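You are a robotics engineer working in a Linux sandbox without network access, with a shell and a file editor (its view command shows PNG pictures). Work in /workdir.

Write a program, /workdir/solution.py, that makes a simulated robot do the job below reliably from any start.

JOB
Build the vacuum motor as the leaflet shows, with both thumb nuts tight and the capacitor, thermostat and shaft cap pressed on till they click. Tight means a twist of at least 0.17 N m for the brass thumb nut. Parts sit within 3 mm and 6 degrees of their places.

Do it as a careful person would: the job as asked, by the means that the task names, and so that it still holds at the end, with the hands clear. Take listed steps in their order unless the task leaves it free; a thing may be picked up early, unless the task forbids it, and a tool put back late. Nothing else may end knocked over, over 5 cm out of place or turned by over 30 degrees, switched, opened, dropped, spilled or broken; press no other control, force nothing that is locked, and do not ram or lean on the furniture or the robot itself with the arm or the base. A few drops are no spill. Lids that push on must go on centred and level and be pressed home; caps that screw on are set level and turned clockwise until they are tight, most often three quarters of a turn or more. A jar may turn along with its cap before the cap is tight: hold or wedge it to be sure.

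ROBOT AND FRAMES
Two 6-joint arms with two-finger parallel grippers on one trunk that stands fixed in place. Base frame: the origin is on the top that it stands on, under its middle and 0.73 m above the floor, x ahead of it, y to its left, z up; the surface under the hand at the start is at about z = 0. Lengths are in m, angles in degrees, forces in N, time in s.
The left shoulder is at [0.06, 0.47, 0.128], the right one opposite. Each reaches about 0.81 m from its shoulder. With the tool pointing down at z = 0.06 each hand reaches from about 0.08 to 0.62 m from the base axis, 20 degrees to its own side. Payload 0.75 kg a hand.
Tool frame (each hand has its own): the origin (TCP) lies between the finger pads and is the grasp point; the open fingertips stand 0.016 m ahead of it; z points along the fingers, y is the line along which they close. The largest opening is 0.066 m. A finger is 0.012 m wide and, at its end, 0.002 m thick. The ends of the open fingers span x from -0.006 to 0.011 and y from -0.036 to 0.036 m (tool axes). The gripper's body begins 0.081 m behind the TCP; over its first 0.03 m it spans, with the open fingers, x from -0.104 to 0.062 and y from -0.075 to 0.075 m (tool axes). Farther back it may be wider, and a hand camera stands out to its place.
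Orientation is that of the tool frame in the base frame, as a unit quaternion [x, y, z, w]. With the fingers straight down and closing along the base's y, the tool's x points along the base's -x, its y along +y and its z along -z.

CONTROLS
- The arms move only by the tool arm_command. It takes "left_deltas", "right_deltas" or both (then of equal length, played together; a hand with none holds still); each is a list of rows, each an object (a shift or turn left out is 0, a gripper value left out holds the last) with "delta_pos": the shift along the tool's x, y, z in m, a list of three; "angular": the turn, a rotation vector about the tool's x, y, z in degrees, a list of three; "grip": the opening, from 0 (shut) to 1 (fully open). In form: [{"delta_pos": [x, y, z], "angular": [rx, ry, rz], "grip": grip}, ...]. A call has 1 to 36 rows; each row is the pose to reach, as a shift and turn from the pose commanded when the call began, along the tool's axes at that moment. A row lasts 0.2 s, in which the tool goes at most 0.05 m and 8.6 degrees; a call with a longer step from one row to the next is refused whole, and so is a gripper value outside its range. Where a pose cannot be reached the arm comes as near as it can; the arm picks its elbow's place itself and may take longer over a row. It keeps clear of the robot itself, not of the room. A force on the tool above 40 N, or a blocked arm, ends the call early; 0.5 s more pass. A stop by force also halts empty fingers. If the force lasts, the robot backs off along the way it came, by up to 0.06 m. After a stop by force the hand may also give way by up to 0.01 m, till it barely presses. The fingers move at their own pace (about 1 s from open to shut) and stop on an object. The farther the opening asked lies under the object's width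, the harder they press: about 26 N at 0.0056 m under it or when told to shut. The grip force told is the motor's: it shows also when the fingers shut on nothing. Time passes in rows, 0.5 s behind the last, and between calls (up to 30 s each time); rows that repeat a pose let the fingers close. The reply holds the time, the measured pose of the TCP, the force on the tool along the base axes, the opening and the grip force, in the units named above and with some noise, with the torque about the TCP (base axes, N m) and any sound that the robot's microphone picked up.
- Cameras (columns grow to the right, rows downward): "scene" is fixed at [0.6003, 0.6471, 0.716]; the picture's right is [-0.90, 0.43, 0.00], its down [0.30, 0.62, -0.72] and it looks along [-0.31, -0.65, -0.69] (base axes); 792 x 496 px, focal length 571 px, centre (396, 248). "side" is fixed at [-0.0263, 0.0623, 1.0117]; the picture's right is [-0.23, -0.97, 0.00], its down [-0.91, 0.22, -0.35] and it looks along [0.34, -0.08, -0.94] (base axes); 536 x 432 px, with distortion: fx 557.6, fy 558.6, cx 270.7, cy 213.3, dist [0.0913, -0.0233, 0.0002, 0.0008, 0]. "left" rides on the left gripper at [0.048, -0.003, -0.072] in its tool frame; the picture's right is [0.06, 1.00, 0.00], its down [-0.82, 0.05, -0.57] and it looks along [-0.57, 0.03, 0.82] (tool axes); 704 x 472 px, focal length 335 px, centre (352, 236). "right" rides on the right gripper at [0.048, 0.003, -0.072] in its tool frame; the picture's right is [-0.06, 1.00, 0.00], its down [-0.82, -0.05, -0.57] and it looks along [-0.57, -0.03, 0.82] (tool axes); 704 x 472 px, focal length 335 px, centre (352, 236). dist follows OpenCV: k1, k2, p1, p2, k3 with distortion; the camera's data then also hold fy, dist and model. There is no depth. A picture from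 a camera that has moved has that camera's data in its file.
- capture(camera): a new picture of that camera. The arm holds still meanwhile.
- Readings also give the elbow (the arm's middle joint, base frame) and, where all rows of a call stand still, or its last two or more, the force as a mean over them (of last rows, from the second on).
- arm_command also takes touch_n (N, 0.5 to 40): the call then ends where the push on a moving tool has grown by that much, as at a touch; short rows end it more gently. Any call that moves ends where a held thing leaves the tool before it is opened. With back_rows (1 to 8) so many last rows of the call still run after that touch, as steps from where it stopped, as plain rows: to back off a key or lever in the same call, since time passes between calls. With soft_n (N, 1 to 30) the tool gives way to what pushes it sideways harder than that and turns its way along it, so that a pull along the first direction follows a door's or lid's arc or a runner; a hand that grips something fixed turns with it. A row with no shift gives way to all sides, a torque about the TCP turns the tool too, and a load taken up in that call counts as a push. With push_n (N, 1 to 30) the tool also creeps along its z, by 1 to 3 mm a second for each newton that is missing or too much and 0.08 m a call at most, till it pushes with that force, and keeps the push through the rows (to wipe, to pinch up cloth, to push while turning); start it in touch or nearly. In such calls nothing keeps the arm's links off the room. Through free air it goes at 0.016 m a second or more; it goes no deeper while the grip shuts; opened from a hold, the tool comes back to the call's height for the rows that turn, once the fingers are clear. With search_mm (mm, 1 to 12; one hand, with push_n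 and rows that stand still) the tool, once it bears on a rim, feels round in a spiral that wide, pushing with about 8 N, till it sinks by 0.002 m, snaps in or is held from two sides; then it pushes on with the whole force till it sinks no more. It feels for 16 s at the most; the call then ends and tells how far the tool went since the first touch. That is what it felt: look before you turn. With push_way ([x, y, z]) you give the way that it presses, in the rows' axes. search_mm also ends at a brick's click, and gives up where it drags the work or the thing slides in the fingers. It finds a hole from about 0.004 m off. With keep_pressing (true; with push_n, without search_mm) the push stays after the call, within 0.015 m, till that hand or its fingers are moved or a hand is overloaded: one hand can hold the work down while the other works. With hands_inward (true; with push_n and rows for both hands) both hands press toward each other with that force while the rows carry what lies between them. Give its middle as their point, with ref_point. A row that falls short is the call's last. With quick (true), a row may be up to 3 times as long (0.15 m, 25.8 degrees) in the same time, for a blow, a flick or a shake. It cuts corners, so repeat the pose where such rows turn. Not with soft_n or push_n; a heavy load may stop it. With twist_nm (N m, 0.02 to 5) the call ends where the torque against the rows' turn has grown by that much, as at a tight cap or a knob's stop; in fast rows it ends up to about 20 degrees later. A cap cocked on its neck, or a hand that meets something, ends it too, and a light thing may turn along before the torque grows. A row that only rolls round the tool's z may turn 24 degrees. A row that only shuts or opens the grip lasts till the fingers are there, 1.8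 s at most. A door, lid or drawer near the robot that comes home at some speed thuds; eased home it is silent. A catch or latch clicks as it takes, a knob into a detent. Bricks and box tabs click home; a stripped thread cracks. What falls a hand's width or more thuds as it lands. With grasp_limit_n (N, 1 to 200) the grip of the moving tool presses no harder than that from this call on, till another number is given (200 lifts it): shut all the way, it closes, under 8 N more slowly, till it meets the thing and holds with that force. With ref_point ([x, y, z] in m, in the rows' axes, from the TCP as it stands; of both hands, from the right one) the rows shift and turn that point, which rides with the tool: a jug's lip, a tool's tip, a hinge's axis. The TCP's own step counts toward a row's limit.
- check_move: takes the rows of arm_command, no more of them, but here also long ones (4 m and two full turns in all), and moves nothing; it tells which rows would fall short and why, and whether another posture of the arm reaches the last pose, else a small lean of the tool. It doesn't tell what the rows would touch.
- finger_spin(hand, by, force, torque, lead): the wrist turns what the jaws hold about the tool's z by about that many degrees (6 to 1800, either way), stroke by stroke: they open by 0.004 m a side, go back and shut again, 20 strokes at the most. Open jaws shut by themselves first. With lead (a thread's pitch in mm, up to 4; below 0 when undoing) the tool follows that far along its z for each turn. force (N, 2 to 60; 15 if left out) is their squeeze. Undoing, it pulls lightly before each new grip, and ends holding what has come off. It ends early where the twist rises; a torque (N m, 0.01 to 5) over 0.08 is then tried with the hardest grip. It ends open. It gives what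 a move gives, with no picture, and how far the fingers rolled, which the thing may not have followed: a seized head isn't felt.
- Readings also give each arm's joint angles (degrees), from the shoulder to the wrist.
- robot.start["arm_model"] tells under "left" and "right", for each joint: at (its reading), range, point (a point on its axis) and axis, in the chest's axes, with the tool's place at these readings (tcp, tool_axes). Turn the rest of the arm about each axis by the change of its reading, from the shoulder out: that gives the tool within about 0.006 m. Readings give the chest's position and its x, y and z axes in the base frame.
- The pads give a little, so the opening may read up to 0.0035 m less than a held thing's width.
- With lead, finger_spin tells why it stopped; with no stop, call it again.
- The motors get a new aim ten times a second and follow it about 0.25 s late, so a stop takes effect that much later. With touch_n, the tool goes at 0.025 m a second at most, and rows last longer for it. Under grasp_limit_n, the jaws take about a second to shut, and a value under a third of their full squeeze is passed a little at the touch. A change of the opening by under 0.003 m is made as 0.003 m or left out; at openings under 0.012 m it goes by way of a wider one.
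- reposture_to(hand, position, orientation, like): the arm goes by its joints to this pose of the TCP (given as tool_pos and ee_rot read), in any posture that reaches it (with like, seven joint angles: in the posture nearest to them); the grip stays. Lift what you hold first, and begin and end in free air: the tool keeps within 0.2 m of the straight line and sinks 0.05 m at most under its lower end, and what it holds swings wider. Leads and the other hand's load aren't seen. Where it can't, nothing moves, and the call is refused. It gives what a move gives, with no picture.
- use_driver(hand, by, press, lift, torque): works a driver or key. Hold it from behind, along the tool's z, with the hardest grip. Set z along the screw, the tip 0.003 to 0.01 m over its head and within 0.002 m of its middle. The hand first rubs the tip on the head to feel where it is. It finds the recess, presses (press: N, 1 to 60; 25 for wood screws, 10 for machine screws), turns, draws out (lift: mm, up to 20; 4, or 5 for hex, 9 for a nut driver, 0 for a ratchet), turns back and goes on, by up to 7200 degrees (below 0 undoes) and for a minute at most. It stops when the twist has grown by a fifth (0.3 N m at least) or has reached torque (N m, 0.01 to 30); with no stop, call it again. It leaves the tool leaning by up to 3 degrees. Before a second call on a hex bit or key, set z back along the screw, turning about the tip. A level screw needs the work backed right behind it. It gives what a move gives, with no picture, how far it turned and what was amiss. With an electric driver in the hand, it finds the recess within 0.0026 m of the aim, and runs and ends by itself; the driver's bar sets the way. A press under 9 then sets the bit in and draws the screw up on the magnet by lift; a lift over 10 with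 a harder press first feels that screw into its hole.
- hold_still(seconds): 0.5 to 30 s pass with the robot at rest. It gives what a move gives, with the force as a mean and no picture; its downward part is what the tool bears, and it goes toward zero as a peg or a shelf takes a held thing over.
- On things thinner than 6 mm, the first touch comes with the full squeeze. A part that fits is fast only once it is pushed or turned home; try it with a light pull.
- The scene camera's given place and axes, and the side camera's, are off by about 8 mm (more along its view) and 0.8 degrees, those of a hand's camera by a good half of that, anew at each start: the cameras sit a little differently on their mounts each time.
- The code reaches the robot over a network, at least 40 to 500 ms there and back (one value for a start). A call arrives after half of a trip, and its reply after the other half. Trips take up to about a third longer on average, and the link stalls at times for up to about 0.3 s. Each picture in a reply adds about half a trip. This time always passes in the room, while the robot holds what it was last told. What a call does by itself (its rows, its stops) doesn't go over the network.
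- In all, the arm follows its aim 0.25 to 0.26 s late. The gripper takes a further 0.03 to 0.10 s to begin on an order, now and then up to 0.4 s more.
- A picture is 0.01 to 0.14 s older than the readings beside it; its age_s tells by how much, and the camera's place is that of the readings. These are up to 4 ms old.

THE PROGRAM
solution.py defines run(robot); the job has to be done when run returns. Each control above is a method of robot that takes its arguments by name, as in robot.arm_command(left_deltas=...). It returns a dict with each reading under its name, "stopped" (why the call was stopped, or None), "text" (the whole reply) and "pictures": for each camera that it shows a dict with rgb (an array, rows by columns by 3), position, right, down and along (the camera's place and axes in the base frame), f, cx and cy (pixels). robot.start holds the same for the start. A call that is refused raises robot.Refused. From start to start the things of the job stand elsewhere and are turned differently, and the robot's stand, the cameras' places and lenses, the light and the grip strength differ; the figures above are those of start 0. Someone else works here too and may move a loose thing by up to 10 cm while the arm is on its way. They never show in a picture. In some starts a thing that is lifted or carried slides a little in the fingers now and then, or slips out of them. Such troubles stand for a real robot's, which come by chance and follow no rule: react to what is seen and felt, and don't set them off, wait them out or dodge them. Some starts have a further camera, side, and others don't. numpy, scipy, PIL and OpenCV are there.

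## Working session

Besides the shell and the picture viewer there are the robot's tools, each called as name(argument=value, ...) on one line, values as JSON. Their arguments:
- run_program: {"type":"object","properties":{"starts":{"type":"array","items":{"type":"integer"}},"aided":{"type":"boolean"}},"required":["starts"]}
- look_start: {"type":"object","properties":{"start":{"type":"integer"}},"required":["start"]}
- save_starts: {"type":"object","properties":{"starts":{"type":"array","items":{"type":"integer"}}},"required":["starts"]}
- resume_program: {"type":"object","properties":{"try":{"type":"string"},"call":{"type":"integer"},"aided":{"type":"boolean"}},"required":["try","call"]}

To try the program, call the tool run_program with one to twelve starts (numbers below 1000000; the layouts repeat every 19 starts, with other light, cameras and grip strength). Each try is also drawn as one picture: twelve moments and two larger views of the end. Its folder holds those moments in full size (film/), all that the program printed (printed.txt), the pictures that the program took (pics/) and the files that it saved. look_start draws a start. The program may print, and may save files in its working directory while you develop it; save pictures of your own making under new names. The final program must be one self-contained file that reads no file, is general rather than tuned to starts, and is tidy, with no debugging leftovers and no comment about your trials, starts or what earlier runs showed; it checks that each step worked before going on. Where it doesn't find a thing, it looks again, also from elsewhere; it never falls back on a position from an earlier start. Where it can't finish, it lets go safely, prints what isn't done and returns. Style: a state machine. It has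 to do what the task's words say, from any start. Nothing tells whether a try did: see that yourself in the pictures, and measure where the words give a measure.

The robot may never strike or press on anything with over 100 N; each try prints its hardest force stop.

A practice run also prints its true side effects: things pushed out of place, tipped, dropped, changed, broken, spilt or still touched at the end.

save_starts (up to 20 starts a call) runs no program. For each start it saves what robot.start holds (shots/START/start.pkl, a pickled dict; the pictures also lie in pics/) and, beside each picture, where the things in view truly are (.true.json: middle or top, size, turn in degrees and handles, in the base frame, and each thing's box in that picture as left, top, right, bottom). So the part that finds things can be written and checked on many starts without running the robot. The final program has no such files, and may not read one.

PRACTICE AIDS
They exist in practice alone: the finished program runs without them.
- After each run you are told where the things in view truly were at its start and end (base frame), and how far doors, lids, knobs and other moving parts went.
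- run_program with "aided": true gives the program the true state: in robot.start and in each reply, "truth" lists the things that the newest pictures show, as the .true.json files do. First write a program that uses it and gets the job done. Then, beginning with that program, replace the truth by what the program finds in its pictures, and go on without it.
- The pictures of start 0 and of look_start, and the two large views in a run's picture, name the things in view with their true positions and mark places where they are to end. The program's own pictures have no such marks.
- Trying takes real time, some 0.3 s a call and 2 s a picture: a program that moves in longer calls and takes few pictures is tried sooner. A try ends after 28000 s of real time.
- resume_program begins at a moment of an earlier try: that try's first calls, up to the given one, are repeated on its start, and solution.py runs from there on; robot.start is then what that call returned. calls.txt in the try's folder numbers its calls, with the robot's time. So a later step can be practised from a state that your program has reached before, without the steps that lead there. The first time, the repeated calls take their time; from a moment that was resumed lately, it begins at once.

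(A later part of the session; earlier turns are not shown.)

```bash
cd /workdir && cat src/40_see.py src/50_arm.py
```

```text
# ---------------------------------------------------------------- pictures

class Picture:
    """A hand camera's picture. Poses that its methods take and give are in the camera's frame."""

    def __init__(self, data, arm=None):
        self.data, self.arm, self.joints, self.width, self.known = data, arm, None, None, (None, None)
        self.rgb = np.asarray(data["rgb"])[..., :3]
        self.focal, self.middle = data["f"], np.array([data["cx"], data["cy"]]) - 0.5
        axes = Rotation.from_matrix(np.c_[data["right"], data["down"], data["along"]]).as_matrix()
        self.read = pose(axes, data["position"])
        self.tone = np.log(cv2.GaussianBlur(self.rgb.astype(np.float32), (0, 0), 0.7) + 25)
        self.free = np.ones(self.rgb.shape[:2], np.uint8)
        across = cv2.Sobel(self.tone, -1, 1, 0, scale=1 / 8)
        down = cv2.Sobel(self.tone, -1, 0, 1, scale=1 / 8)
        self.slopes = np.dstack([(across * across).mean(2), (across * down).mean(2), (down * down).mean(2)])

    @property
    def camera(self):
        """Where the camera stood, by all that is known of the arm by now."""
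        key = self.arm.errors.tobytes(), self.arm.mount.tobytes()
        if self.known[0] != key:
            self.known = key, self.arm.tool_at(self.joints) @ self.arm.mount
        return self.known[1]

    def project(self, points):
        return points[..., :2] / np.maximum(points[..., 2:], 0.005) * self.focal + self.middle

    def rays(self, pixels):
        flat = (np.asarray(pixels, float) - self.middle) / self.focal
        return np.concatenate([flat, np.ones_like(flat[..., :1])], -1)

    @staticmethod
    def sample(layer, pixels, smooth=cv2.INTER_LINEAR):
        flat = pixels.reshape(-1, 2).astype(np.float32)
        padded = np.vstack([flat, np.zeros((-len(flat) % 512 + 512, 2), np.float32)])
        values = cv2.remap(layer, padded.reshape(-1, 512, 2), None, smooth, borderMode=cv2.BORDER_CONSTANT)
        return values.reshape(-1, *layer.shape[2:])[:len(flat)].reshape(*pixels.shape[:-1], *layer.shape[2:])

    def in_view(self, pixels):
        size = np.array(self.free.shape[::-1])
        inside = ((pixels > 3) & (pixels < size - 4)).all(-1)
        return inside & (self.sample(self.free, pixels, cv2.INTER_NEAREST) > 0)

    def across(self, points, tangents):
        """Unit normals, in the picture, of edges through the points."""
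        along = unit(self.project(points + 0.1 * MM * tangents) - self.project(points))
        return np.stack([-along[..., 1], along[..., 0]], -1)

    def contrast(self, pixels, normals):
        """From 0 to 1: how clear an edge with that normal is at each pixel."""
        xx, xy, yy = np.moveaxis(self.sample(self.slopes, pixels), -1, 0)
        u, v = normals[..., 0], normals[..., 1]
        square = xx * u * u + 2 * xy * u * v + yy * v * v
        return np.maximum(2 * square - xx - yy, 0) / (xx + yy + CLEAR_EDGE ** 2)


CLEAR_EDGE = 0.035


def hidden(points, bodies):
    """Which points (camera frame) lie behind one of the bodies, given as (shape, pose)."""
    covered = np.zeros(len(points), bool)
    for shape, frame in bodies:
        centre, rays = apply(frame, shape.centre), unit(points)
        near = ~covered & (np.linalg.norm(np.cross(rays, centre), axis=1) < shape.radius)
        if near.any():
            back = inverse(frame)
            covered[near] = shape.hides(apply(back, points[near]), back[:3, 3])
    return covered


def visible_edges(picture, members, frame, screens=(), limit=700):
    """The edge samples in sight of rigidly joined (shape, place) members, in their common frame."""
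    points, tangents = [], []
    for shape, place in members:
        edge, along = shape.outline(inverse(frame @ place)[:3, 3])
        points.append(apply(place, edge)), tangents.append(along @ place[:3, :3].T)
    points, tangents = np.vstack(points), np.vstack(tangents)
    seen = apply(frame, points)
    keep = (seen[:, 2] > 0.02) & (np.linalg.norm(np.cross(tangents @ frame[:3, :3].T, unit(seen)), axis=1) > 0.3)
    keep[keep] = ~hidden(seen[keep], [(shape, frame @ place) for shape, place in members] + list(screens))
    index = np.flatnonzero(keep)
    index = index[np.linspace(0, len(index) - 1, min(limit, len(index))).astype(int)]
    return points[index], tangents[index]


def edge_scores(picture, points, tangents, frames):
    """For each pose, the mean contrast along the edges and the share of them that is in view."""
    frames = np.asarray(frames)
    seen = points @ frames[:, :3, :3].transpose(0, 2, 1) + frames[:, None, :3, 3]
    pixels = picture.project(seen)
    normals = picture.across(seen, tangents @ frames[:, :3, :3].transpose(0, 2, 1))
    shown = picture.in_view(pixels)
    return (picture.contrast(pixels, normals) * shown).sum(1) / (shown.sum(1) + 10), shown.sum(1) / max(len(points), 1)


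def best_slide(picture, points, tangents, frame, reach, step=1.5):
    """The shift in pixels, up to reach, that lays the edges best on those of the picture."""
    seen = apply(frame, points)
    pixels, normals = picture.project(seen), picture.across(seen, tangents @ frame[:3, :3].T)
    line = np.arange(-(reach // step), reach // step + 1) * step
    slides = np.stack(np.meshgrid(line, line), -1).reshape(-1, 2)
    every = max(1, len(pixels) * len(slides) // 400000)
    moved = pixels[::every] + slides[:, None]
    shown = picture.in_view(moved)
    scores = (picture.contrast(moved, normals[::every]) * shown).sum(1) / (shown.sum(1) + 0.15 * shown.shape[1] + 5)
    return slides[np.argmax(scores * (1 - 0.1 * (slides ** 2).sum(1) / reach ** 2))]


def edge_pulls(picture, points, tangents, frame, reach):
    """For each edge sample: the way in pixels to the nearest clear edge, its weight, and its rate with a nudge."""
    seen = apply(frame, points)
    pixels, normals = picture.project(seen), picture.across(seen, tangents @ frame[:3, :3].T)
    offsets = np.arange(-2 * reach - 2, 2 * reach + 3) / 2
    along = normals[:, ::-1] * [-1, 1]
    lines = pixels[:, None] + offsets[None, :, None] * normals[:, None]
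    profile = sum(picture.sample(picture.tone, lines + k * along[:, None]) for k in (-1.2, 0, 1.2)) / 3
    slope = np.sqrt(((profile[:, 2:] - profile[:, :-2]) ** 2).mean(2))
    before, here, after = slope[:, :-2], slope[:, 1:-1], slope[:, 2:]
    offsets = offsets[2:-2]
    clear = here ** 2 / (here ** 2 + CLEAR_EDGE ** 2) * ((here >= before) & (here > after))
    rows, best = np.arange(len(points)), np.argmax(clear * np.exp(-0.7 * (offsets / reach) ** 2), 1)
    fine = 0.25 * (before - after)[rows, best] / np.minimum((before - 2 * here + after)[rows, best], -1e-6)
    pull = offsets[best] + np.clip(fine, -0.5, 0.5)
    weight = clear[rows, best] * picture.in_view(pixels) * picture.in_view(pixels + pull[:, None] * normals)
    depth = seen[:, 2:]
    rate = np.c_[normals, -(normals * seen[:, :2]).sum(1, keepdims=True) / depth] * picture.focal / depth
    return pull, weight, np.c_[rate, np.cross(seen - frame[:3, 3], rate)]


def certainty(shifts, turns, axes=np.eye(3)):
    """The information matrix of a nudge known to so many millimetres and degrees along the axes."""
    spreads = np.r_[np.broadcast_to(shifts, 3) * MM, np.radians(np.broadcast_to(turns, 3))]
    both = np.kron(np.eye(2), axes)
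    return both @ np.diag(spreads ** -2.0) @ both.T


class Fit:
    """A pose found in a picture: score tells how well the edges agree, shown how much of them is in view."""

    def __init__(self, frame, information, score, shown):
        self.frame, self.information, self.score, self.shown = frame, information, score, shown


def settle(picture, points, tangents, frame, expected, prior, reaches):
    for reach in reaches:
        pull, weight, rate = edge_pulls(picture, points, tangents, frame, reach)
        offset, step = gap(frame, expected), np.zeros(6)
        for _ in range(3):
            trust = weight / (1 + ((pull - rate @ step) / (0.35 * reach)) ** 2) ** 2 / max(2.0, len(points) / 120)
            information = rate.T @ (rate * trust[:, None]) + prior
            step = np.linalg.solve(information, rate.T @ (trust * pull) + prior @ offset)
        frame = nudge(frame, step)
    score, shown = edge_scores(picture, points, tangents, [frame])
    return Fit(frame, information, score[0], shown[0])


def fit(picture, members, expected, prior, screens=(), slide=0, start=None, tries=0, reaches=(4, 3, 2)):
    """Lays the members' edges on those of the picture, held near the expected pose by the prior.

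    slide is how many pixels off the start may be; tries is the number of jolts out of a false rest.
    """
    def merit(found):
        offset = gap(found.frame, expected)
        return found.score - 0.002 * offset @ prior @ offset

    frame = expected if start is None else start
    points, tangents = visible_edges(picture, members, frame, screens, 360)
    if len(points) >= 12 and slide:
        spot = picture.project(apply(frame, points).mean(0))
        moved = picture.rays(spot + best_slide(picture, points, tangents, frame, slide))
        frame = pose(swing(picture.rays(spot), moved)) @ frame
        points, tangents = visible_edges(picture, members, frame, screens, 360)
    if len(points) < 12:
        return Fit(frame, prior, 0.0, 0.0)
    best = settle(picture, points, tangents, frame, expected, prior, reaches)
    chance = np.random.default_rng(0)
    for attempt in range(tries):
        middle = apply(best.frame, np.median(points, 0))
        aside = np.eye(3) - np.outer(unit(middle), unit(middle))
        pinned = np.c_[aside, np.cross(middle - best.frame[:3, 3], aside).T] / (0.7 * MM)
        leeway = np.linalg.inv(prior + pinned.T @ pinned)
        jolt = np.linalg.cholesky(leeway) @ chance.normal(size=6) * (1.0, 0.5, 0.25)[attempt % 3]
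        best = max(best, settle(picture, points, tangents, nudge(best.frame, jolt), expected, prior, reaches), key=merit)
    points, tangents = visible_edges(picture, members, best.frame, screens)
    if len(points) < 12:
        return Fit(frame, prior, 0.0, 0.0)
    return settle(picture, points, tangents, best.frame, expected, prior, (2, 1.5))




def fit_and_learn(picture, members, predict, doubt, noise, **options):
    """One step of a Kalman filter: predict gives the members' pose for a change of the unknowns.

    Returns the fit, the change that it speaks for, and the doubt that is left.
    """
    expected = predict(np.zeros(len(doubt)))
    rate = np.array([gap(expected, predict(change)) for change in 1e-4 * np.eye(len(doubt))]).T / 1e-4
    unsure = rate @ doubt @ rate.T + noise(expected)
    found = fit(picture, members, expected, np.linalg.inv(unsure), **options)
    gain = doubt @ rate.T @ np.linalg.inv(unsure)
    return found, gain @ gap(expected, found.frame), doubt - gain @ (unsure - np.linalg.inv(found.information)) @ gain.T


def variance(shifts, turns, axes=np.eye(3)):
    return np.linalg.inv(certainty(shifts, turns, axes))
# ---------------------------------------------------------------- the hand's shape, in its tool frame

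OPENING = 0.066
TIP = np.array([2.5, 0, 16]) * MM
FINGER_SECTIONS = [(16, -2.5, 7.5, 0, 2), (-25, -17.5, 21, 4, 22), (-47, -27, 33, 6, 27), (-75, -17, 26, 8, 27)]


def corners(xs, ys, zs):
    return np.array([(x, y, z) for x in xs for y in ys for z in zs], float) * MM


FINGER = [Hull(np.vstack([corners((x0, x1), (y0, y1), [z]) for z, x0, x1, y0, y1 in FINGER_SECTIONS[i:i + 2]])) for i in range(3)]
WHOLE_FINGER = Hull(np.vstack([piece.points for piece in FINGER]))
BODY = [Hull(points) for points in (
    corners((-17, 26), (-77, 77), (-103, -73)), corners((25, 64), (-10, 10), (-92, -71)),
    corners((-36, 28), (-28, 28), (-150, -80)), corners((-36, 36), (-36, 36), (-235, -150)),
    np.vstack([corners([x], (-27, 27), [z]) for x, z in
               ((-98, -101), (-114, -130), (-70, -148), (-52, -116), (-30, -115), (-30, -140))]))]


def fingers_at(opening):
    """The pieces of both fingers, each with its place in the tool frame."""
    return [(piece, np.diag([1, side, 1, 1]) @ shift(y=opening / 2)) for piece in FINGER for side in SIDES]


def hand_at(tool, opening):
    return [(piece, tool @ place) for piece, place in fingers_at(opening)] + [(piece, tool) for piece in BODY]


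@functools.lru_cache(maxsize=64)
def hand_corners(opening):
    return np.vstack([apply(place, piece.points) for piece, place in fingers_at(opening)]), np.vstack([piece.points for piece in BODY])


def hand_distances(points, tool, opening):
    """How far the nearest of the points lie from the fingers and from the body of a hand at that pose."""
    x, y, z = local = tool[:3, :3].T @ (points - tool[:3, 3]).T
    low, high = (z < 0.04) & (abs(x) < 0.05) & (abs(y) < opening / 2 + 0.045), (z < -0.04) & (abs(y) < 0.11) & (x < 0.1)
    fingers = WHOLE_FINGER.distances(np.array([x[low], abs(y[low]) - opening / 2, z[low]])).min(initial=0.04)
    local = local[:, high]
    return np.array([fingers, min(piece.distances(local).min(initial=0.04) for piece in BODY)])


def finger_edges(opening):
    lines = []
    for side in SIDES:
        def at(x, y, z):
            return x, side * (opening / MM / 2 + y), z
        lines += [(at(-2.3, -0.3, 16), at(7.4, -0.3, 16)), (at(-2.3, -0.3, 16), at(-19.8, 4.6, -32.5)),
                  (at(7.4, 1.7, 16), at(14, 15.8, -16.5))]
    return Wire(*lines)


def tool_axes(lean, towards, roll=0):
    """The fingers point down, leant towards a heading; with no roll the camera is under the hand."""
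    return about(Z, towards) @ about(Y, 180 - lean) @ about(Z, roll)


# ---------------------------------------------------------------- the arms

class Trouble(Exception):
    """A step went wrong in a way that a new look may mend."""


class Arm:
    """One arm. Joint angles are in degrees as the motors read them; tool poses are true ones."""

    LOWEST = np.array([-165, -95, 25, -150, 14, -168.0])
    HIGHEST = np.array([165, 66, 168, 150, 121, 168.0])
    SAG = np.array([0, -0.85, -0.5, 0, 0.1, 0])
    FRICTION = np.array([0.19, 0.62, 0.48, 0.14, 0.24, 0.22])
    ERROR_SPREAD = np.r_[0.9, 0.8, 0.9, 2.2, 1.6, 2.1, [0.45] * 6, 1.3, 0.7, 1.0, [0.3] * 3]
    MIDDLE = np.array([0, 0, 80, 0, 85, 0])

    def __init__(self, robot, name):
        self.robot, self.name = robot, name
        model = robot.start["arm_model"][name]
        points = np.array(model["point"])
        upper = points[3] - points[1]
        self.shoulder = np.round(points[1] + robot.start["chest position"], 3)
        self.side = np.sign(self.shoulder[1])
        self.lengths = np.linalg.norm([upper, points[5] - points[3], model["tcp"] - points[5]], axis=1)
        self.bend = model["at"][3] - angle_between(upper, points[5] - points[3])
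        self.errors = np.zeros(len(self.ERROR_SPREAD))
        self.read(robot.start)
        self.lose_aim()
        self.mount = self.nominal_mount = None

    def forward(self, joints):
        waist, shoulder, elbow, twist, pitch, roll = np.moveaxis(joints, -1, 0)
        base = about(Z, waist)
        fore = base @ about(Y, shoulder + elbow)
        axes = fore @ about(Z, twist) @ about(Y, pitch) @ about(Z, roll)
        links = np.stack([(base @ about(Y, shoulder + self.bend))[..., 2], fore[..., 2], axes[..., 2]], -1)
        return pose(axes, self.shoulder + links @ self.lengths)

    def backward(self, frames):
        """Joint angles for one pose or many; a pose beyond reach gives an elbow below its limit."""
        upper, fore, hand = self.lengths
        wrist = frames[..., :3, 3] - hand * frames[..., :3, 2] - self.shoulder
        reach = np.linalg.norm(wrist, axis=-1)
        waist, slant = np.arctan2(wrist[..., 1], wrist[..., 0]), np.arccos(wrist[..., 2] / reach)
        back = np.arccos(np.clip((upper ** 2 + reach ** 2 - fore ** 2) / (2 * upper * reach), -1, 1))
        ahead = np.arccos(np.clip((fore ** 2 + reach ** 2 - upper ** 2) / (2 * fore * reach), -1, 1))
        arm = about(Z, np.degrees(waist)) @ about(Y, np.degrees(slant + ahead))
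        rest = np.swapaxes(arm, -1, -2) @ frames[..., :3, :3]
        angles = [waist, slant - back, back + ahead, np.arctan2(rest[..., 1, 2], rest[..., 0, 2]),
                  np.arccos(np.clip(rest[..., 2, 2], -1, 1)), np.arctan2(rest[..., 2, 1], -rest[..., 2, 0])]
        return np.degrees(np.stack(angles, -1)) + [0, -self.bend, self.bend, 0, 0, 0]

    def spare(self, joints):
        """How many degrees the joints stay inside their limits."""
        return np.minimum(joints - self.LOWEST, self.HIGHEST - joints).min(-1)

    def tool_at(self, joints, errors=None):
        """The true pose: the joints' readings are off in zero and in scale, and the hand sits a little askew."""
        errors = self.errors if errors is None else errors
        true = joints + errors[:6] + errors[6:12] * np.radians(joints - self.MIDDLE)
        return self.forward(true) @ pose(turn(np.radians(errors[15:])), errors[12:15] * MM)

    def joints_for(self, tool, rounds=3):
        joints = self.backward(tool)
        for _ in range(rounds):
            joints = self.backward(tool @ inverse(self.tool_at(joints)) @ self.forward(joints))
        return joints

    def reaches(self, tool, margin=0.0):
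        return self.spare(self.joints_for(tool)) > margin

    @property
    def tool(self):
        return self.tool_at(self.joints)

    def cloud(self, tool=None):
        """Points on the hand and the forearm."""
        tool = self.tool if tool is None else tool
        waist, shoulder = self.joints_for(tool)[:2]
        elbow = self.shoulder + self.lengths[0] * (about(Z, waist) @ about(Y, shoulder + self.bend))[:, 2]
        wrist = tool[:3, 3] - self.lengths[2] * tool[:3, 2]
        forearm = apply(pose(swing(Z, elbow - wrist), wrist), post(0, 0, 0.04, 0, self.lengths[1]))
        return np.vstack([apply(place, piece.cloud) for piece, place in hand_at(tool, self.width)] + [forearm])

    def read(self, reply):
        axes = Rotation.from_quat(reply[f"{self.name}_ee_rot"]).as_matrix()
        self.joints = self.backward(pose(axes, reply[f"{self.name}_tool_pos"]))
        self.width = reply[f"{self.name}_width"]
        self.reply = reply

    def lose_aim(self):
        """After a stop the commanded pose is not known: it is taken to lie where the joints rest."""
        self.sag, self.way = self.SAG.copy(), np.zeros(6)
        self.aim = self.joints + self.sag

    def send(self, aims, grip=None, **options):
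        """Plays joint aims as rows; returns False if the call was cut short."""
        for first in range(0, len(aims), 36):
            back = inverse(self.forward(self.aim))
            rows = []
            for aim in aims[first:first + 36]:
                step = back @ self.forward(aim)
                rows.append({"delta_pos": step[:3, 3].tolist(), "angular": np.degrees(turn_vector(step[:3, :3])).tolist()})
                if grip is not None:
                    rows[-1]["grip"] = float(np.clip(grip / OPENING, 0, 1))
            self.read(self.robot.arm_command(**{f"{self.name}_deltas": rows}, **options))
            self.aim = aim
            if self.reply["stopped"] or "out of reach" in self.reply["text"]:
                self.lose_aim()
                return False
        return True

    def rows_between(self, start, end, pace):
        samples = [self.forward(start + share * (end - start)) for share in np.linspace(0, 1, 9)]
        steps = np.array([gap(a, b) for a, b in zip(samples, samples[1:])])
        shifts, turns = (8 * np.linalg.norm(part, axis=1).max() for part in (steps[:, :3], steps[:, 3:]))
        count = math.ceil(max(shifts / pace, math.degrees(turns) / 7.8, abs(end - start).max() / 14, 1))
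        return [start + (end - start) * (row + 1) / count for row in range(count)]

    def follow(self, path, pace=0.04, grip=None, free=True, **options):
        """Goes through joint readings, aiming past each by what sag and friction will hold back."""
        aims, aim, at = [], self.aim, self.joints
        for joints in path:
            way = np.clip((joints - at) / 0.1, -1, 1)
            lead = self.sag + way * self.FRICTION
            if abs(at + lead - aim).max() > 0.3:
                aims += self.rows_between(aim, at + lead, 0.04)
                aim = at + lead
            aims += self.rows_between(aim, joints + lead, pace)
            aim, at = joints + lead, joints
        self.way = way
        whole = self.send(aims + [aim], grip, **options)
        if whole and free:
            self.sag = self.sag + 0.8 * (path[-1] - self.joints)
        return whole

    def line(self, goal):
        """Joint readings along the straight way to a pose."""
        start = self.tool
        step = gap(start, goal)
        count = math.ceil(max(np.linalg.norm(step[:3]) / 0.015, np.linalg.norm(step[3:]) / 0.1, 1))
        path = [self.joints_for(nudge(start, step * (k + 1) / count)) for k in range(count)]
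        if min(self.spare(joints) for joints in path) < -6 or abs(np.diff([self.joints] + path, axis=0)).max() > 40:
            raise Trouble("the way is out of reach")
        return path

    def glide(self, goal, **options):
        return self.follow(self.line(goal), **options)

    def steer(self, goal, point=TIP):
        """One small step toward a pose, judged at a point of the hand. The wrist, which is finest, goes sideways."""
        def at(tool):
            return tool @ shift(*point)

        here = at(self.tool)
        rates = np.array([gap(here, at(self.tool_at(self.joints + 0.01 * each))) for each in np.eye(6)]).T / 0.01
        miss = gap(here, at(goal))
        if np.linalg.norm(miss[:2]) > 0.0025 or np.linalg.norm(miss[3:5]) > math.radians(1):
            change = np.linalg.solve(rates, miss)
        else:
            change = np.linalg.solve(rates, miss * [0, 0, 1, 0, 0, abs(miss[5]) > 0.004])
            wrist = rates[:2, 3:5]
            change[3:5] += np.linalg.solve(wrist.T @ wrist + (0.5 * MM) ** 2 * np.eye(2), wrist.T @ miss[:2])
        way = np.where(abs(change) > 0.04, np.sign(change), self.way)
        aim, self.way = self.aim + change + 0.7 * (way - self.way) * self.FRICTION, way
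        return self.send(self.rows_between(self.aim, aim, 0.01) + [aim])

    def relax(self):
        """Stops pressing."""
        self.way = np.zeros(6)
        self.send(self.rows_between(self.aim, self.joints + self.sag, 0.02))

    def grip(self, opening, **options):
        self.send([self.aim], opening, **options)

    def look(self):
        picture = Picture(self.robot.capture(camera=self.name)["pictures"][self.name], self)
        if self.mount is None:
            self.mount = self.nominal_mount = inverse(self.forward(self.joints)) @ picture.read
        picture.joints = self.joints = self.backward(picture.read @ inverse(self.nominal_mount))
        picture.width = self.width
        return self.mask_fingers(picture)

    def mask_fingers(self, picture):
        picture.free[:] = 1
        for piece, place in fingers_at(picture.width):
            pixels = picture.project(apply(inverse(self.mount) @ place, piece.points))
            cv2.fillConvexPoly(picture.free, cv2.convexHull(np.round(pixels).astype(np.int32)), 0)
        picture.free = cv2.erode(picture.free, np.ones((5, 5), np.uint8))
        return picture

    def find_fingers(self, pictures):
        """Finds how the camera sits on the hand from the fingers, which stay sharp in a blend of pictures."""
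        blend = Picture({**pictures[0].data, "rgb": np.mean([picture.rgb for picture in pictures], 0)})
        fingers, expected = [(finger_edges(pictures[0].width), np.eye(4))], inverse(self.nominal_mount)
        found = max((fit(blend, fingers, expected, certainty((5, 5, 10), 0.4), slide=45, start=shift(z=depth * MM) @ expected)
                     for depth in range(-21, 25, 3)), key=lambda found: found.score)
        self.mount = inverse(found.frame)
        for picture in pictures:
            self.mask_fingers(picture)
        return found.score
```

```bash
cd /workdir && cat src/60_scene.py src/65_spot.py
```

```text
# ---------------------------------------------------------------- what is known of the bench

MAT_TOP = 0.012
SIGHT = unit(np.array([-0.24, 0, 1]))


def thinned(points, spacing):
    return points[np.unique(np.round(points / spacing).astype(np.int64) @ [1, 1 << 12, 1 << 24], return_index=True)[1]]


class Scene:
    """The things, the growing motor and the arms' errors, which are estimated with the housing's place."""

    def __init__(self, arms):
        self.arms = arms
        self.things = []
        self.built = [(HOUSING, np.eye(4))]
        self.housing = None
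        self.mat = np.array([[0.15, -0.45], [0.50, 0.45]])
        self.place = np.zeros(3)
        self.doubt = np.diag(np.r_[Arm.ERROR_SPREAD, Arm.ERROR_SPREAD, 30, 30, 10] ** 2)
        self.fixtures = [post(0, 0, 0.025, 0, 0.45), post(0, 0, 0.055, 0, 0.025)] + [
            post(*arm.shoulder[:2], radius, low, high) for arm in arms
            for radius, low, high in ((0.115, 0, 0.024), (0.075, 0.024, 0.17))]

    @staticmethod
    def housing_at(place):
        return pose(about(Z, place[2]), (place[0] * MM, place[1] * MM, MAT_TOP))

    def other(self, arm):
        return self.arms[arm is self.arms[0]]

    def put_housing(self, frame, doubt=(30, 30, 10)):
        self.housing = frame
        self.place = np.r_[frame[:2, 3] / MM, heading(frame[:3, 0])]
        self.doubt[-3:], self.doubt[:, -3:] = 0, 0
        self.doubt[-3:, -3:] = np.diag(np.square(doubt))

    def find_housing(self, picture, stir=0.0, least=0.5, learn=True, **options):
        """Fits the motor in a picture, given how many millimetres it may have moved, and learns from the fit."""
        arm, size = picture.arm, len(Arm.ERROR_SPREAD)
        first = self.arms.index(arm) * size
        state = np.r_[self.arms[0].errors, self.arms[1].errors, self.place]

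        def predict(change):
            values = state + change
            return inverse(arm.tool_at(picture.joints, values[first:first + size]) @ arm.mount) @ self.housing_at(values[-3:])

        doubt = self.doubt + np.diag(np.r_[np.zeros(2 * size), stir, stir, stir] ** 2)
        found, change, doubt = fit_and_learn(picture, self.built, predict, doubt, lambda _: variance(0.4, 0.2), **options)
        if found.score < least or found.shown < 0.2:
            return None
        if learn:
            self.arms[0].errors, self.arms[1].errors, self.place = np.split(state + change, [size, 2 * size])
            self.doubt, self.housing = doubt, self.housing_at(self.place)
        return found

    def calibrate(self, pictures):
        """Learns from the clearest pictures first; returns those in which the housing was found."""
        fits = [(self.find_housing(picture, slide=60, tries=45, learn=False), picture) for picture in pictures]
        ranked = sorted((pair for pair in fits if pair[0]), key=lambda pair: -pair[0].score)
        return [picture for _, picture in ranked if self.find_housing(picture, slide=60, tries=45, least=0.58)]

    def ground(self, points, margin=0.0):
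        """The height of the table or the mat under the points."""
        flat = np.asarray(points)[..., :2]
        return MAT_TOP * ((flat > self.mat[0] - margin) & (flat < self.mat[1] + margin)).all(-1)

    def obstacles(self, ignore=()):
        clouds = [apply(thing.frame, thing.kind.shape.cloud) for thing in self.things if thing not in ignore]
        motor = [apply(self.housing @ place, shape.cloud) for shape, place in self.built if self.housing is not None]
        return thinned(np.vstack(clouds + motor + self.fixtures), 0.003)

    def headroom(self, points):
        """How far points stay above the bench and short of the leaflet that leans behind the mat."""
        leaflet = (self.mat[1, 0] + 0.015 - points[..., 0]) * 0.88 + points[..., 2] * 0.47
        return np.minimum(points[..., 2] - self.ground(points, 0.003), leaflet).min(-1)

    def clearance(self, tool, opening, obstacles, load=None):
        """The least distances from the room of the fingers, and of the gripper's body and a (shape, pose) load."""
        fingers, body = hand_distances(obstacles, tool, opening)
        finger_corners, body_corners = hand_corners(opening)
        fingers = min(fingers, self.headroom(apply(tool, finger_corners)) + 0.002)
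        body = min(body, self.headroom(apply(tool, body_corners)))
        if load:
            shape, frame = load[0], tool @ load[1]
            outside = abs((obstacles - frame[:3, 3]) @ frame[:3, :3] - shape.centre) - (shape.box[1] - shape.centre)
            body = min(body, outside.T.max(0).min(), self.headroom(apply(frame, shape.cloud)))
        return fingers, body

    def route(self, arm, goal, opening, load=None, ignore=()):
        """Joint readings that lead to a tool pose well clear of everything, or None."""
        obstacles = np.vstack([self.obstacles(ignore), self.other(arm).cloud()])
        start, end = arm.joints, arm.joints_for(goal)

        def room(joints):
            return min(self.clearance(arm.tool_at(joints), opening, obstacles, load))

        def free(a, b):
            count = math.ceil(abs(b - a).max() / 2.5) + 1
            least = min(0.016, *[room(joints) - 0.003 for joints in (a, b) if joints is start or joints is end], 1)
            shares = sorted(np.arange(1, count + 1) / count, key=lambda share: abs(share - 0.5))
            return all(room(a + share * (b - a)) > least for share in shares)

        def raised(joints, height):
            tool = arm.tool_at(joints)
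            inward = unit((arm.shoulder - tool[:3, 3]) * [1, 1, 0])
            for back in (0, 0.02, 0.04, 0.07, 0.1):
                higher = arm.joints_for(shift(*(inward * back + Z * height)) @ tool)
                if arm.spare(higher) > -2 and abs(higher - joints).max() < 60:
                    return [higher]
            return []

        hub = np.r_[start[0], -22, 100, 0, 85, start[5]], np.r_[end[0], -22, 100, 0, 85, end[5]]
        for up, down in ((0, 0), (0.06, 0), (0, 0.06), (0.06, 0.06), (0.13, 0), (0, 0.13), (0.13, 0.13), (0.2, 0.2)):
            for middle in ([], list(hub)):
                path = [start] + (raised(start, up) if up else []) + middle + (raised(end, down) if down else []) + [end]
                if all(free(a, b) for a, b in zip(path, path[1:])):
                    return path[1:]
        return None


def viewpoint(arm, target, distance, axes):
    """The tool pose that shows the target in the clear part of the picture, just beyond the fingertips."""
    return pose(axes, target - axes @ (distance * SIGHT + arm.mount[:3, 3]))


# ---------------------------------------------------------------- finding parts by their paint and outline

# Each paint is a mix of (share, means, spreads) over log red/green, log blue/green and log brightness.
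PAINTS = {
    "mat": [(0.85, -0.30, -0.17, 4.39, 0.04, 0.035, 0.20), (0.15, -0.26, -0.16, 3.95, 0.05, 0.05, 0.35)],
    "wood": [(0.80, 0.22, -0.37, 4.74, 0.035, 0.05, 0.22), (0.20, 0.22, -0.36, 4.25, 0.04, 0.06, 0.40)],
    "steel": [(0.65, 0.05, -0.06, 4.89, 0.07, 0.04, 0.28), (0.20, -0.25, -0.17, 4.10, 0.12, 0.05, 0.21),
              (0.15, 0.21, -0.36, 4.38, 0.05, 0.08, 0.19)],
    "grey": [(0.90, 0.02, -0.06, 4.60, 0.035, 0.035, 0.25), (0.10, -0.13, -0.11, 4.11, 0.07, 0.04, 0.20)],
    "iron": [(0.71, 0.01, -0.02, 4.31, 0.04, 0.04, 0.23), (0.29, 0.00, -0.13, 3.90, 0.21, 0.07, 0.37)],
    "black": [(0.73, 0.02, -0.04, 3.98, 0.04, 0.04, 0.23), (0.27, -0.08, -0.14, 3.69, 0.11, 0.09, 0.32)],
    "hole": [(0.6, 0.02, -0.10, 3.60, 0.10, 0.10, 0.40), (0.4, 0.15, -0.35, 3.80, 0.20, 0.25, 0.40)],
    "white": [(0.81, 0.04, -0.12, 5.05, 0.03, 0.04, 0.26), (0.19, 0.04, -0.16, 4.52, 0.05, 0.04, 0.23)],
    "copper": [(0.43, 0.54, -0.56, 4.37, 0.06, 0.08, 0.29), (0.39, 0.65, -0.74, 4.15, 0.05, 0.09, 0.29),
               (0.18, 0.30, -0.34, 4.21, 0.14, 0.11, 0.68)],
    "brown": [(0.89, 0.48, -0.29, 4.27, 0.05, 0.05, 0.20), (0.11, 0.42, -0.34, 3.94, 0.13, 0.10, 0.33)],
    "brass": [(0.46, 0.27, -0.96, 4.51, 0.03, 0.10, 0.17), (0.39, -0.06, -0.83, 3.69, 0.12, 0.30, 0.25),
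              (0.15, 0.19, -0.65, 4.47, 0.06, 0.12, 0.22)],
    "yellow": [(0.85, 0.19, -1.10, 4.75, 0.03, 0.11, 0.18), (0.15, 0.20, -1.25, 4.35, 0.04, 0.18, 0.22)],
    "red": [(0.71, 0.85, -0.14, 4.45, 0.12, 0.05, 0.18), (0.23, 0.56, -0.10, 4.59, 0.14, 0.04, 0.18),
            (0.06, 1.00, -0.17, 4.27, 0.08, 0.05, 0.22)]}
PAINT_INDEX = {name: index for index, name in enumerate(PAINTS)}
MAT_RGB, WOOD_RGB = np.array([62, 87, 72]), np.array([141, 112, 74])


def hues(rgb):
    logs = np.log(rgb + 10)
    return np.stack([logs[..., 0] - logs[..., 1], logs[..., 2] - logs[..., 1], logs.mean(-1)], -1)


def paint_table():
    """The log likelihood of each paint for 64 levels of red, green and blue."""
    colours = hues(np.indices((64, 64, 64), np.float32).reshape(3, -1).T * 4 + 2)
    table = [sum(mix[0] * np.exp(-0.5 * (((colours - mix[1:4]) / mix[4:]) ** 2).sum(1)) / (15.7 * np.prod(mix[4:]))
                 for mix in mixes) for mixes in PAINTS.values()]
    return np.log(np.array(table, np.float32).T + 0.25)


PAINT_TABLE = paint_table()


def on_level(picture, pixels, height):
    """Where the rays through pixels meet a level plane."""
    camera = picture.camera
    rays = picture.rays(pixels) @ camera[:3, :3].T
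    return camera[:3, 3] + rays * (height - camera[2, 3]) / np.minimum(rays[..., 2:], -0.01)


def bench_view(picture):
    """The colours evened out by those of mat and table, each pixel's place on the bench, and the mat's pixels."""
    rgb = cv2.GaussianBlur(picture.rgb.astype(np.float32), (0, 0), 0.8)
    places = on_level(picture, np.indices(rgb.shape[:2])[::-1].transpose(1, 2, 0), MAT_TOP)
    red, blue, _ = np.moveaxis(hues(rgb), -1, 0)
    bench = (picture.free > 0) & (abs(places[..., 0] - 0.29) < 0.29) & (abs(places[..., 1]) < 0.6)
    green = bench & (red < -0.17) & (blue < 0.1)
    wooden = bench & (abs(red - 0.22) < 0.12) & (abs(blue + 0.38) < 0.17)
    gain = np.median(np.vstack([MAT_RGB / (rgb[green] + 0.1), WOOD_RGB / (rgb[wooden] + 0.1), np.ones(3)]), 0)
    return np.clip(rgb * gain, 0, 255), places, green


def find_mat(pictures):
    """The mat's near right and far left corners."""
    points = []
    for picture in pictures:
        _, places, green = bench_view(picture)
        green = cv2.morphologyEx(green.astype(np.uint8), cv2.MORPH_OPEN, np.ones((7, 7), np.uint8)) > 0
        points.append(places[green & (np.linalg.norm(places - picture.camera[:3, 3], axis=2) < 0.38)][:, :2])
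    return np.percentile(np.vstack(points), (0.05, 99.95), axis=0) + [[-0.001], [0.001]]


def with_odds(picture, scene):
    """A copy of the picture that tells for each pixel and paint how much likelier it is there than bare bench."""
    rgb, places, _ = bench_view(picture)
    likely = PAINT_TABLE[(rgb.astype(int) >> 2) @ [4096, 64, 1]]
    inside = np.minimum(places[..., :2] - scene.mat[0], scene.mat[1] - places[..., :2]).min(-1)
    bare = np.maximum(likely[..., 0] - 9 * (inside < -0.009), likely[..., 1] - 9 * (inside > 0.009))
    bare = np.maximum(bare, likely.max(-1) - 3.7)
    view = copy.copy(picture)
    view.free = picture.free * (places[..., 0] < scene.mat[1, 0] + 0.015) * (places[..., 0] > 0) * (abs(places[..., 1]) < 0.6)
    view.odds = np.clip(likely - bare[..., None], -3, 3).astype(np.float32) * view.free[..., None]
    return view


def blank_out(view, clouds, frame=np.eye(4)):
    """Takes no more notice of what the outlines of clouds of points cover."""
    covered, to_camera = np.zeros_like(view.free), inverse(view.camera) @ frame
    for cloud in clouds:
        seen = apply(to_camera, cloud)
        seen = seen[seen[:, 2] > 0.03]
        if len(seen) > 2:
            cv2.fillConvexPoly(covered, cv2.convexHull(np.round(view.project(seen)).astype(np.int32)), 1)
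    covered = cv2.dilate(covered, np.ones((7, 7), np.uint8)) > 0
    view.odds[covered], view.free[covered] = 0, 0


def painted_samples(view, shape, frame):
    """Face samples in sight of the camera, their paints, and the square millimetres that each stands for."""
    way = unit(apply(inverse(frame), view.camera[:3, 3]) - shape.centre)
    return samples_towards(shape, tuple(np.round(5 * way)), tuple(np.round(2 * frame[2, :3])))


@functools.lru_cache(maxsize=None)
def samples_towards(shape, way, up):
    every, way = max(1, len(shape.faces) // 330), unit(np.array(way))
    index = shape.shuffle[::every]
    index = index[shape.normals[index] @ way > 0.1]
    index = index[~shape.hides(shape.faces[index], shape.centre + 0.25 * way)]
    facing = shape.normals[index] @ way
    mirrors_bench = (shape.paints[index] == "steel") & ((2 * facing[:, None] * shape.normals[index] - way) @ up < 0)
    paints = np.array([PAINT_INDEX[paint] for paint in shape.paints[index]])
    return shape.faces[index], paints, facing * np.where(mirrors_bench, 0.05, 1) * every * (1.3 * shape.step / MM) ** 2


def paint_scores(view, samples, frames):
    """For each pose in the camera's frame, the mean odds of the samples' paints."""
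    points, paints, areas = samples
    pixels = view.project(points @ frames[:, :3, :3].transpose(0, 2, 1) + frames[:, None, :3, 3])
    columns, rows = np.moveaxis(np.round(pixels).astype(int), -1, 0)
    height, width = view.free.shape
    inside = (columns >= 0) & (columns < width) & (rows >= 0) & (rows < height)
    return (view.odds[rows.clip(0, height - 1), columns.clip(0, width - 1), paints] * inside) @ areas / areas.sum()


class Sighting(Thing):
    """A part as one picture shows it: its quality tells how well colours and edges agree."""

    def __init__(self, kind, view, found, slant):
        seen = found.frame @ shift(*-kind.shape.centre)
        super().__init__(kind, view.camera @ seen)
        samples = painted_samples(view, kind.shape, self.frame)
        self.view, self.slant, self.shown = view, slant, found.shown
        self.size = math.sqrt(samples[2].sum()) * (0.9 if slant else 1)
        self.quality = paint_scores(view, samples, seen[None])[0] / 3 / max(found.shown, 0.6) + 2.5 * (found.score - 0.45)
        self.merit = self.size * self.quality * self.shown


def resting_poses(scene, kind, view, pixel):
    """Groups of like poses in which a part may lie at a pixel: level, or propped on the mat's edge if that is near."""
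    shape, place, camera = kind.shape, on_level(view, pixel, 0.018), view.camera[:3, 3]
    gaps = np.r_[place[:2] - scene.mat[0], scene.mat[1] - place[:2]]
    hinge = np.cross(Z, (-X, -Y, X, Y)[np.argmin(gaps)])
    props = [(0, floor) for floor in {MAT_TOP * (gaps.min() > margin) for margin in (-0.005, 0.008)}]
    if abs(gaps.min()) < min(shape.radius, 0.045) + 0.003:
        props += [(slant, 0) for slant in (16, 32, 48)]
    for rotations in kind.postures(9 if shape.radius > 0.04 else 18):
        size = np.ptp(shape.cloud @ rotations[0].T, axis=0)
        for slant, floor in props:
            if slant and size[2] > 1.1 * size[:2].min():
                continue
            group = []
            for rotation in about(hinge, slant) @ rotations:
                height = floor - ((shape.cloud - shape.centre) @ rotation[2]).min()
                centre = camera + (place - camera) * (height - camera[2]) / (place[2] - camera[2])
                group.append(pose(rotation, centre - rotation @ shape.centre))
            yield group, slant


def slid(view, shape, frame, reach):
    """The level shift of a pose, up to reach, that suits the colours best, and how well."""
    line, to_camera = np.linspace(-reach, reach, 7), inverse(view.camera)
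    trials = np.tile(frame, (49, 1, 1))
    trials[:, :2, 3] += np.stack(np.meshgrid(line, line), -1).reshape(-1, 2)
    scores = paint_scores(view, painted_samples(view, shape, frame), to_camera @ trials)
    return scores.max(), trials[scores.argmax()]


def sight(view, scene, kind, pixel):
    """The likely ways to explain what lies round a pixel as a part of that kind."""
    rough = []
    for group, slant in resting_poses(scene, kind, view, pixel):
        trials = sorted((slid(view, kind.shape, frame, 0.25 * kind.shape.radius + 0.003) for frame in group), key=lambda trial: -trial[0])
        others = [trial for trial in trials if np.linalg.norm(gap(trial[1], trials[0][1])[3:]) > 0.7]
        rough += [(*trial, slant) for trial in trials[:1] + others[:not slant]]
    least = max(0.5, 0.6 * max(trial[0] for trial in rough))
    return [refine(view, kind, frame, slant) for score, frame, slant in rough if score > least]


def refine(view, kind, frame, slant):
    """Brings a rough pose onto the colours, then onto the edges."""
    shape, to_camera, chance = kind.shape, inverse(view.camera), np.random.default_rng(0)
    middle, centred = frame @ shift(*shape.centre), shift(*-shape.centre)
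    samples, tilt = painted_samples(view, shape, frame), 8 if slant else 0.7
    leeway = np.r_[np.array([1, 1, 0]) * (0.05 * shape.radius + MM), np.radians([tilt / 2, tilt / 2, 4])]
    for scale in (1, 0.6, 0.3):
        steps = np.vstack([np.zeros(6), chance.normal(size=(40, 6)) * leeway * scale])
        trials = np.tile(middle, (len(steps), 1, 1))
        trials[:, :3, :3] = Rotation.from_rotvec(steps[:, 3:]).as_matrix() @ middle[:3, :3]
        trials[:, :3, 3] += steps[:, :3]
        middle = trials[paint_scores(view, samples, to_camera @ trials @ centred).argmax()]
    prior = certainty((2.5, 2.5, 3 if slant else 1.5), (tilt, tilt, 5), to_camera[:3, :3])
    return Sighting(kind, view, fit(view, [(shape, centred)], to_camera @ middle, prior), slant)


def sharpened(sighting, view):
    """A sighting from close by, with its distance taken from its size in the picture."""
    shape = sighting.kind.shape
    to_camera, tilt = inverse(view.camera), 8 if sighting.slant else 1
    prior = certainty(3, (tilt, tilt, 5), to_camera[:3, :3])
    found = fit(view, [(shape, shift(*-shape.centre))], to_camera @ sighting.frame @ shift(*shape.centre), prior, tries=9)
    return Sighting(sighting.kind, view, found, sighting.slant)


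def seeds(view, kind):
    """Pixels round which a kind's key paints are thick."""
    size = min(kind.shape.radius, 0.035) * view.focal / view.camera[2, 3] / 2
    key = np.maximum(view.odds[::2, ::2, [PAINT_INDEX[paint] for paint in kind.keys]].max(-1), 0)
    thick = cv2.GaussianBlur(key, (0, 0), 0.6 * size)
    peaks = (thick >= cv2.dilate(thick, np.ones((int(size) | 1,) * 2, np.uint8))) & (thick > 0.28)
    return 2.0 * np.argwhere(peaks)[:, ::-1]


def overlap(a, b):
    """Whether two things claim the same room."""
    small, large = sorted((a, b), key=lambda thing: thing.kind.shape.radius)
    away = (apply(large.frame, large.kind.shape.cloud) - small.centre) * [1, 1, 0.5]
    return np.linalg.norm(away, axis=1).min() < 0.009 or np.linalg.norm((large.centre - small.centre)[:2]) < 0.018


def alike(a, b):
    return (a.kind is b.kind and np.linalg.norm(a.centre - b.centre) < 0.009 + 0.1 * a.kind.shape.radius
            and a.kind.difference(a.frame, b.frame) < 22)


def confirmed(sighting, views):
    """The best of the sightings that all views give of the same pose, with the quality of them all."""
    kind, sightings = sighting.kind, [sighting]
    for view in views:
        seen = apply(inverse(view.camera) @ sighting.frame, kind.shape.cloud[::5])
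        if view is not sighting.view and 0.05 < seen[0, 2] < 0.4 and view.in_view(view.project(seen)).mean() > 0.8:
            sightings.append(refine(view, kind, slid(view, kind.shape, sighting.frame, 0.007)[1], sighting.slant))
    weights = [each.shown * (0.3 / np.linalg.norm(each.centre - each.view.camera[:3, 3])) ** 2 for each in sightings]
    best = copy.copy(max(sightings, key=lambda each: each.quality * each.shown))
    best.quality = np.dot(weights, [each.quality for each in sightings]) / (sum(weights) + 0.3)
    best.merit = best.quality * math.sqrt(best.size)
    return best


def spot(pictures, scene, stock, near=None, within=0.0):
    """The loose parts that pictures show, at most as many as are in stock; with near, only those about a point."""
    views, kept = [with_odds(picture, scene) for picture in pictures], []
    for view in views:
        blank_out(view, scene.fixtures)
        for shape, place in scene.built:
            blank_out(view, shape.pieces, scene.housing @ place)
    for large in (True, False):
        sightings, distinct = [], []
        for view in views:
            for kind in [kind for kind in stock if stock[kind] and (kind.shape.radius > 0.03) == large]:
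                for pixel in seeds(view, kind):
                    place = on_level(view, pixel, 0.02)
                    close = near is None or np.linalg.norm((place - near)[:2]) < within + kind.shape.radius
                    if close and np.linalg.norm(place - view.camera[:3, 3]) < 0.42:
                        sightings += sight(view, scene, kind, pixel)
        for sighting in sorted(sightings, key=lambda each: -each.merit):
            rivals = [other for other in distinct if np.linalg.norm(other.centre - sighting.centre) < 0.02]
            if sighting.quality > 0.25 and sighting.shown > 0.55 and len(rivals) < 8 and not any(alike(sighting, other) for other in rivals):
                distinct.append(sighting)
        for sighting in sorted((confirmed(each, views) for each in distinct), key=lambda each: -each.merit):
            spare = stock[sighting.kind] > sum(other.kind is sighting.kind for other in kept)
            if spare and sighting.quality > 0.25 and not any(overlap(sighting, other) for other in kept):
                kept.append(sighting)
                for view in views:
                    blank_out(view, sighting.kind.shape.pieces, sighting.frame)
    return kept


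def find_deck(pictures, scene):
    """Roughly where the middle of the housing's grey deck is."""
    grid = np.mgrid[0.05:0.55:0.004, -0.4:0.4:0.004, MAT_TOP + DECK * MM:1][..., 0].transpose(1, 2, 0)
    total, count = 0, 0.5
    for picture in pictures:
        view = with_odds(picture, scene)
        pixels = view.project(apply(inverse(view.camera), grid))
        total, count = total + view.sample(view.odds[..., PAINT_INDEX["grey"]].copy(), pixels), count + view.in_view(pixels)
    grey = cv2.GaussianBlur(total / count, (0, 0), 9)
    return grid[np.unravel_index(grey.argmax(), grey.shape)]


def sight_housing(picture, scene, deck):
    """The housing's pose: its round body gives the place, its two black sockets the heading."""
    view, to_camera = with_odds(picture, scene), inverse(picture.camera)
    frame = slid(view, DRUM, shift(deck[0], deck[1], MAT_TOP), 0.045)[1]
    frame = slid(view, DRUM, frame, 0.012)[1]
    prior = certainty((8, 8, 10), (3, 3, 0.1), to_camera[:3, :3])
    frame = picture.camera @ fit(picture, [(DRUM, np.eye(4))], to_camera @ frame, prior, slide=15, tries=15).frame
    turned = [slid(view, SOCKETS, frame @ pose(about(Z, yaw)), 0.003) for yaw in range(0, 360, 3)]
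    return max(turned, key=lambda trial: trial[0])[1]
```

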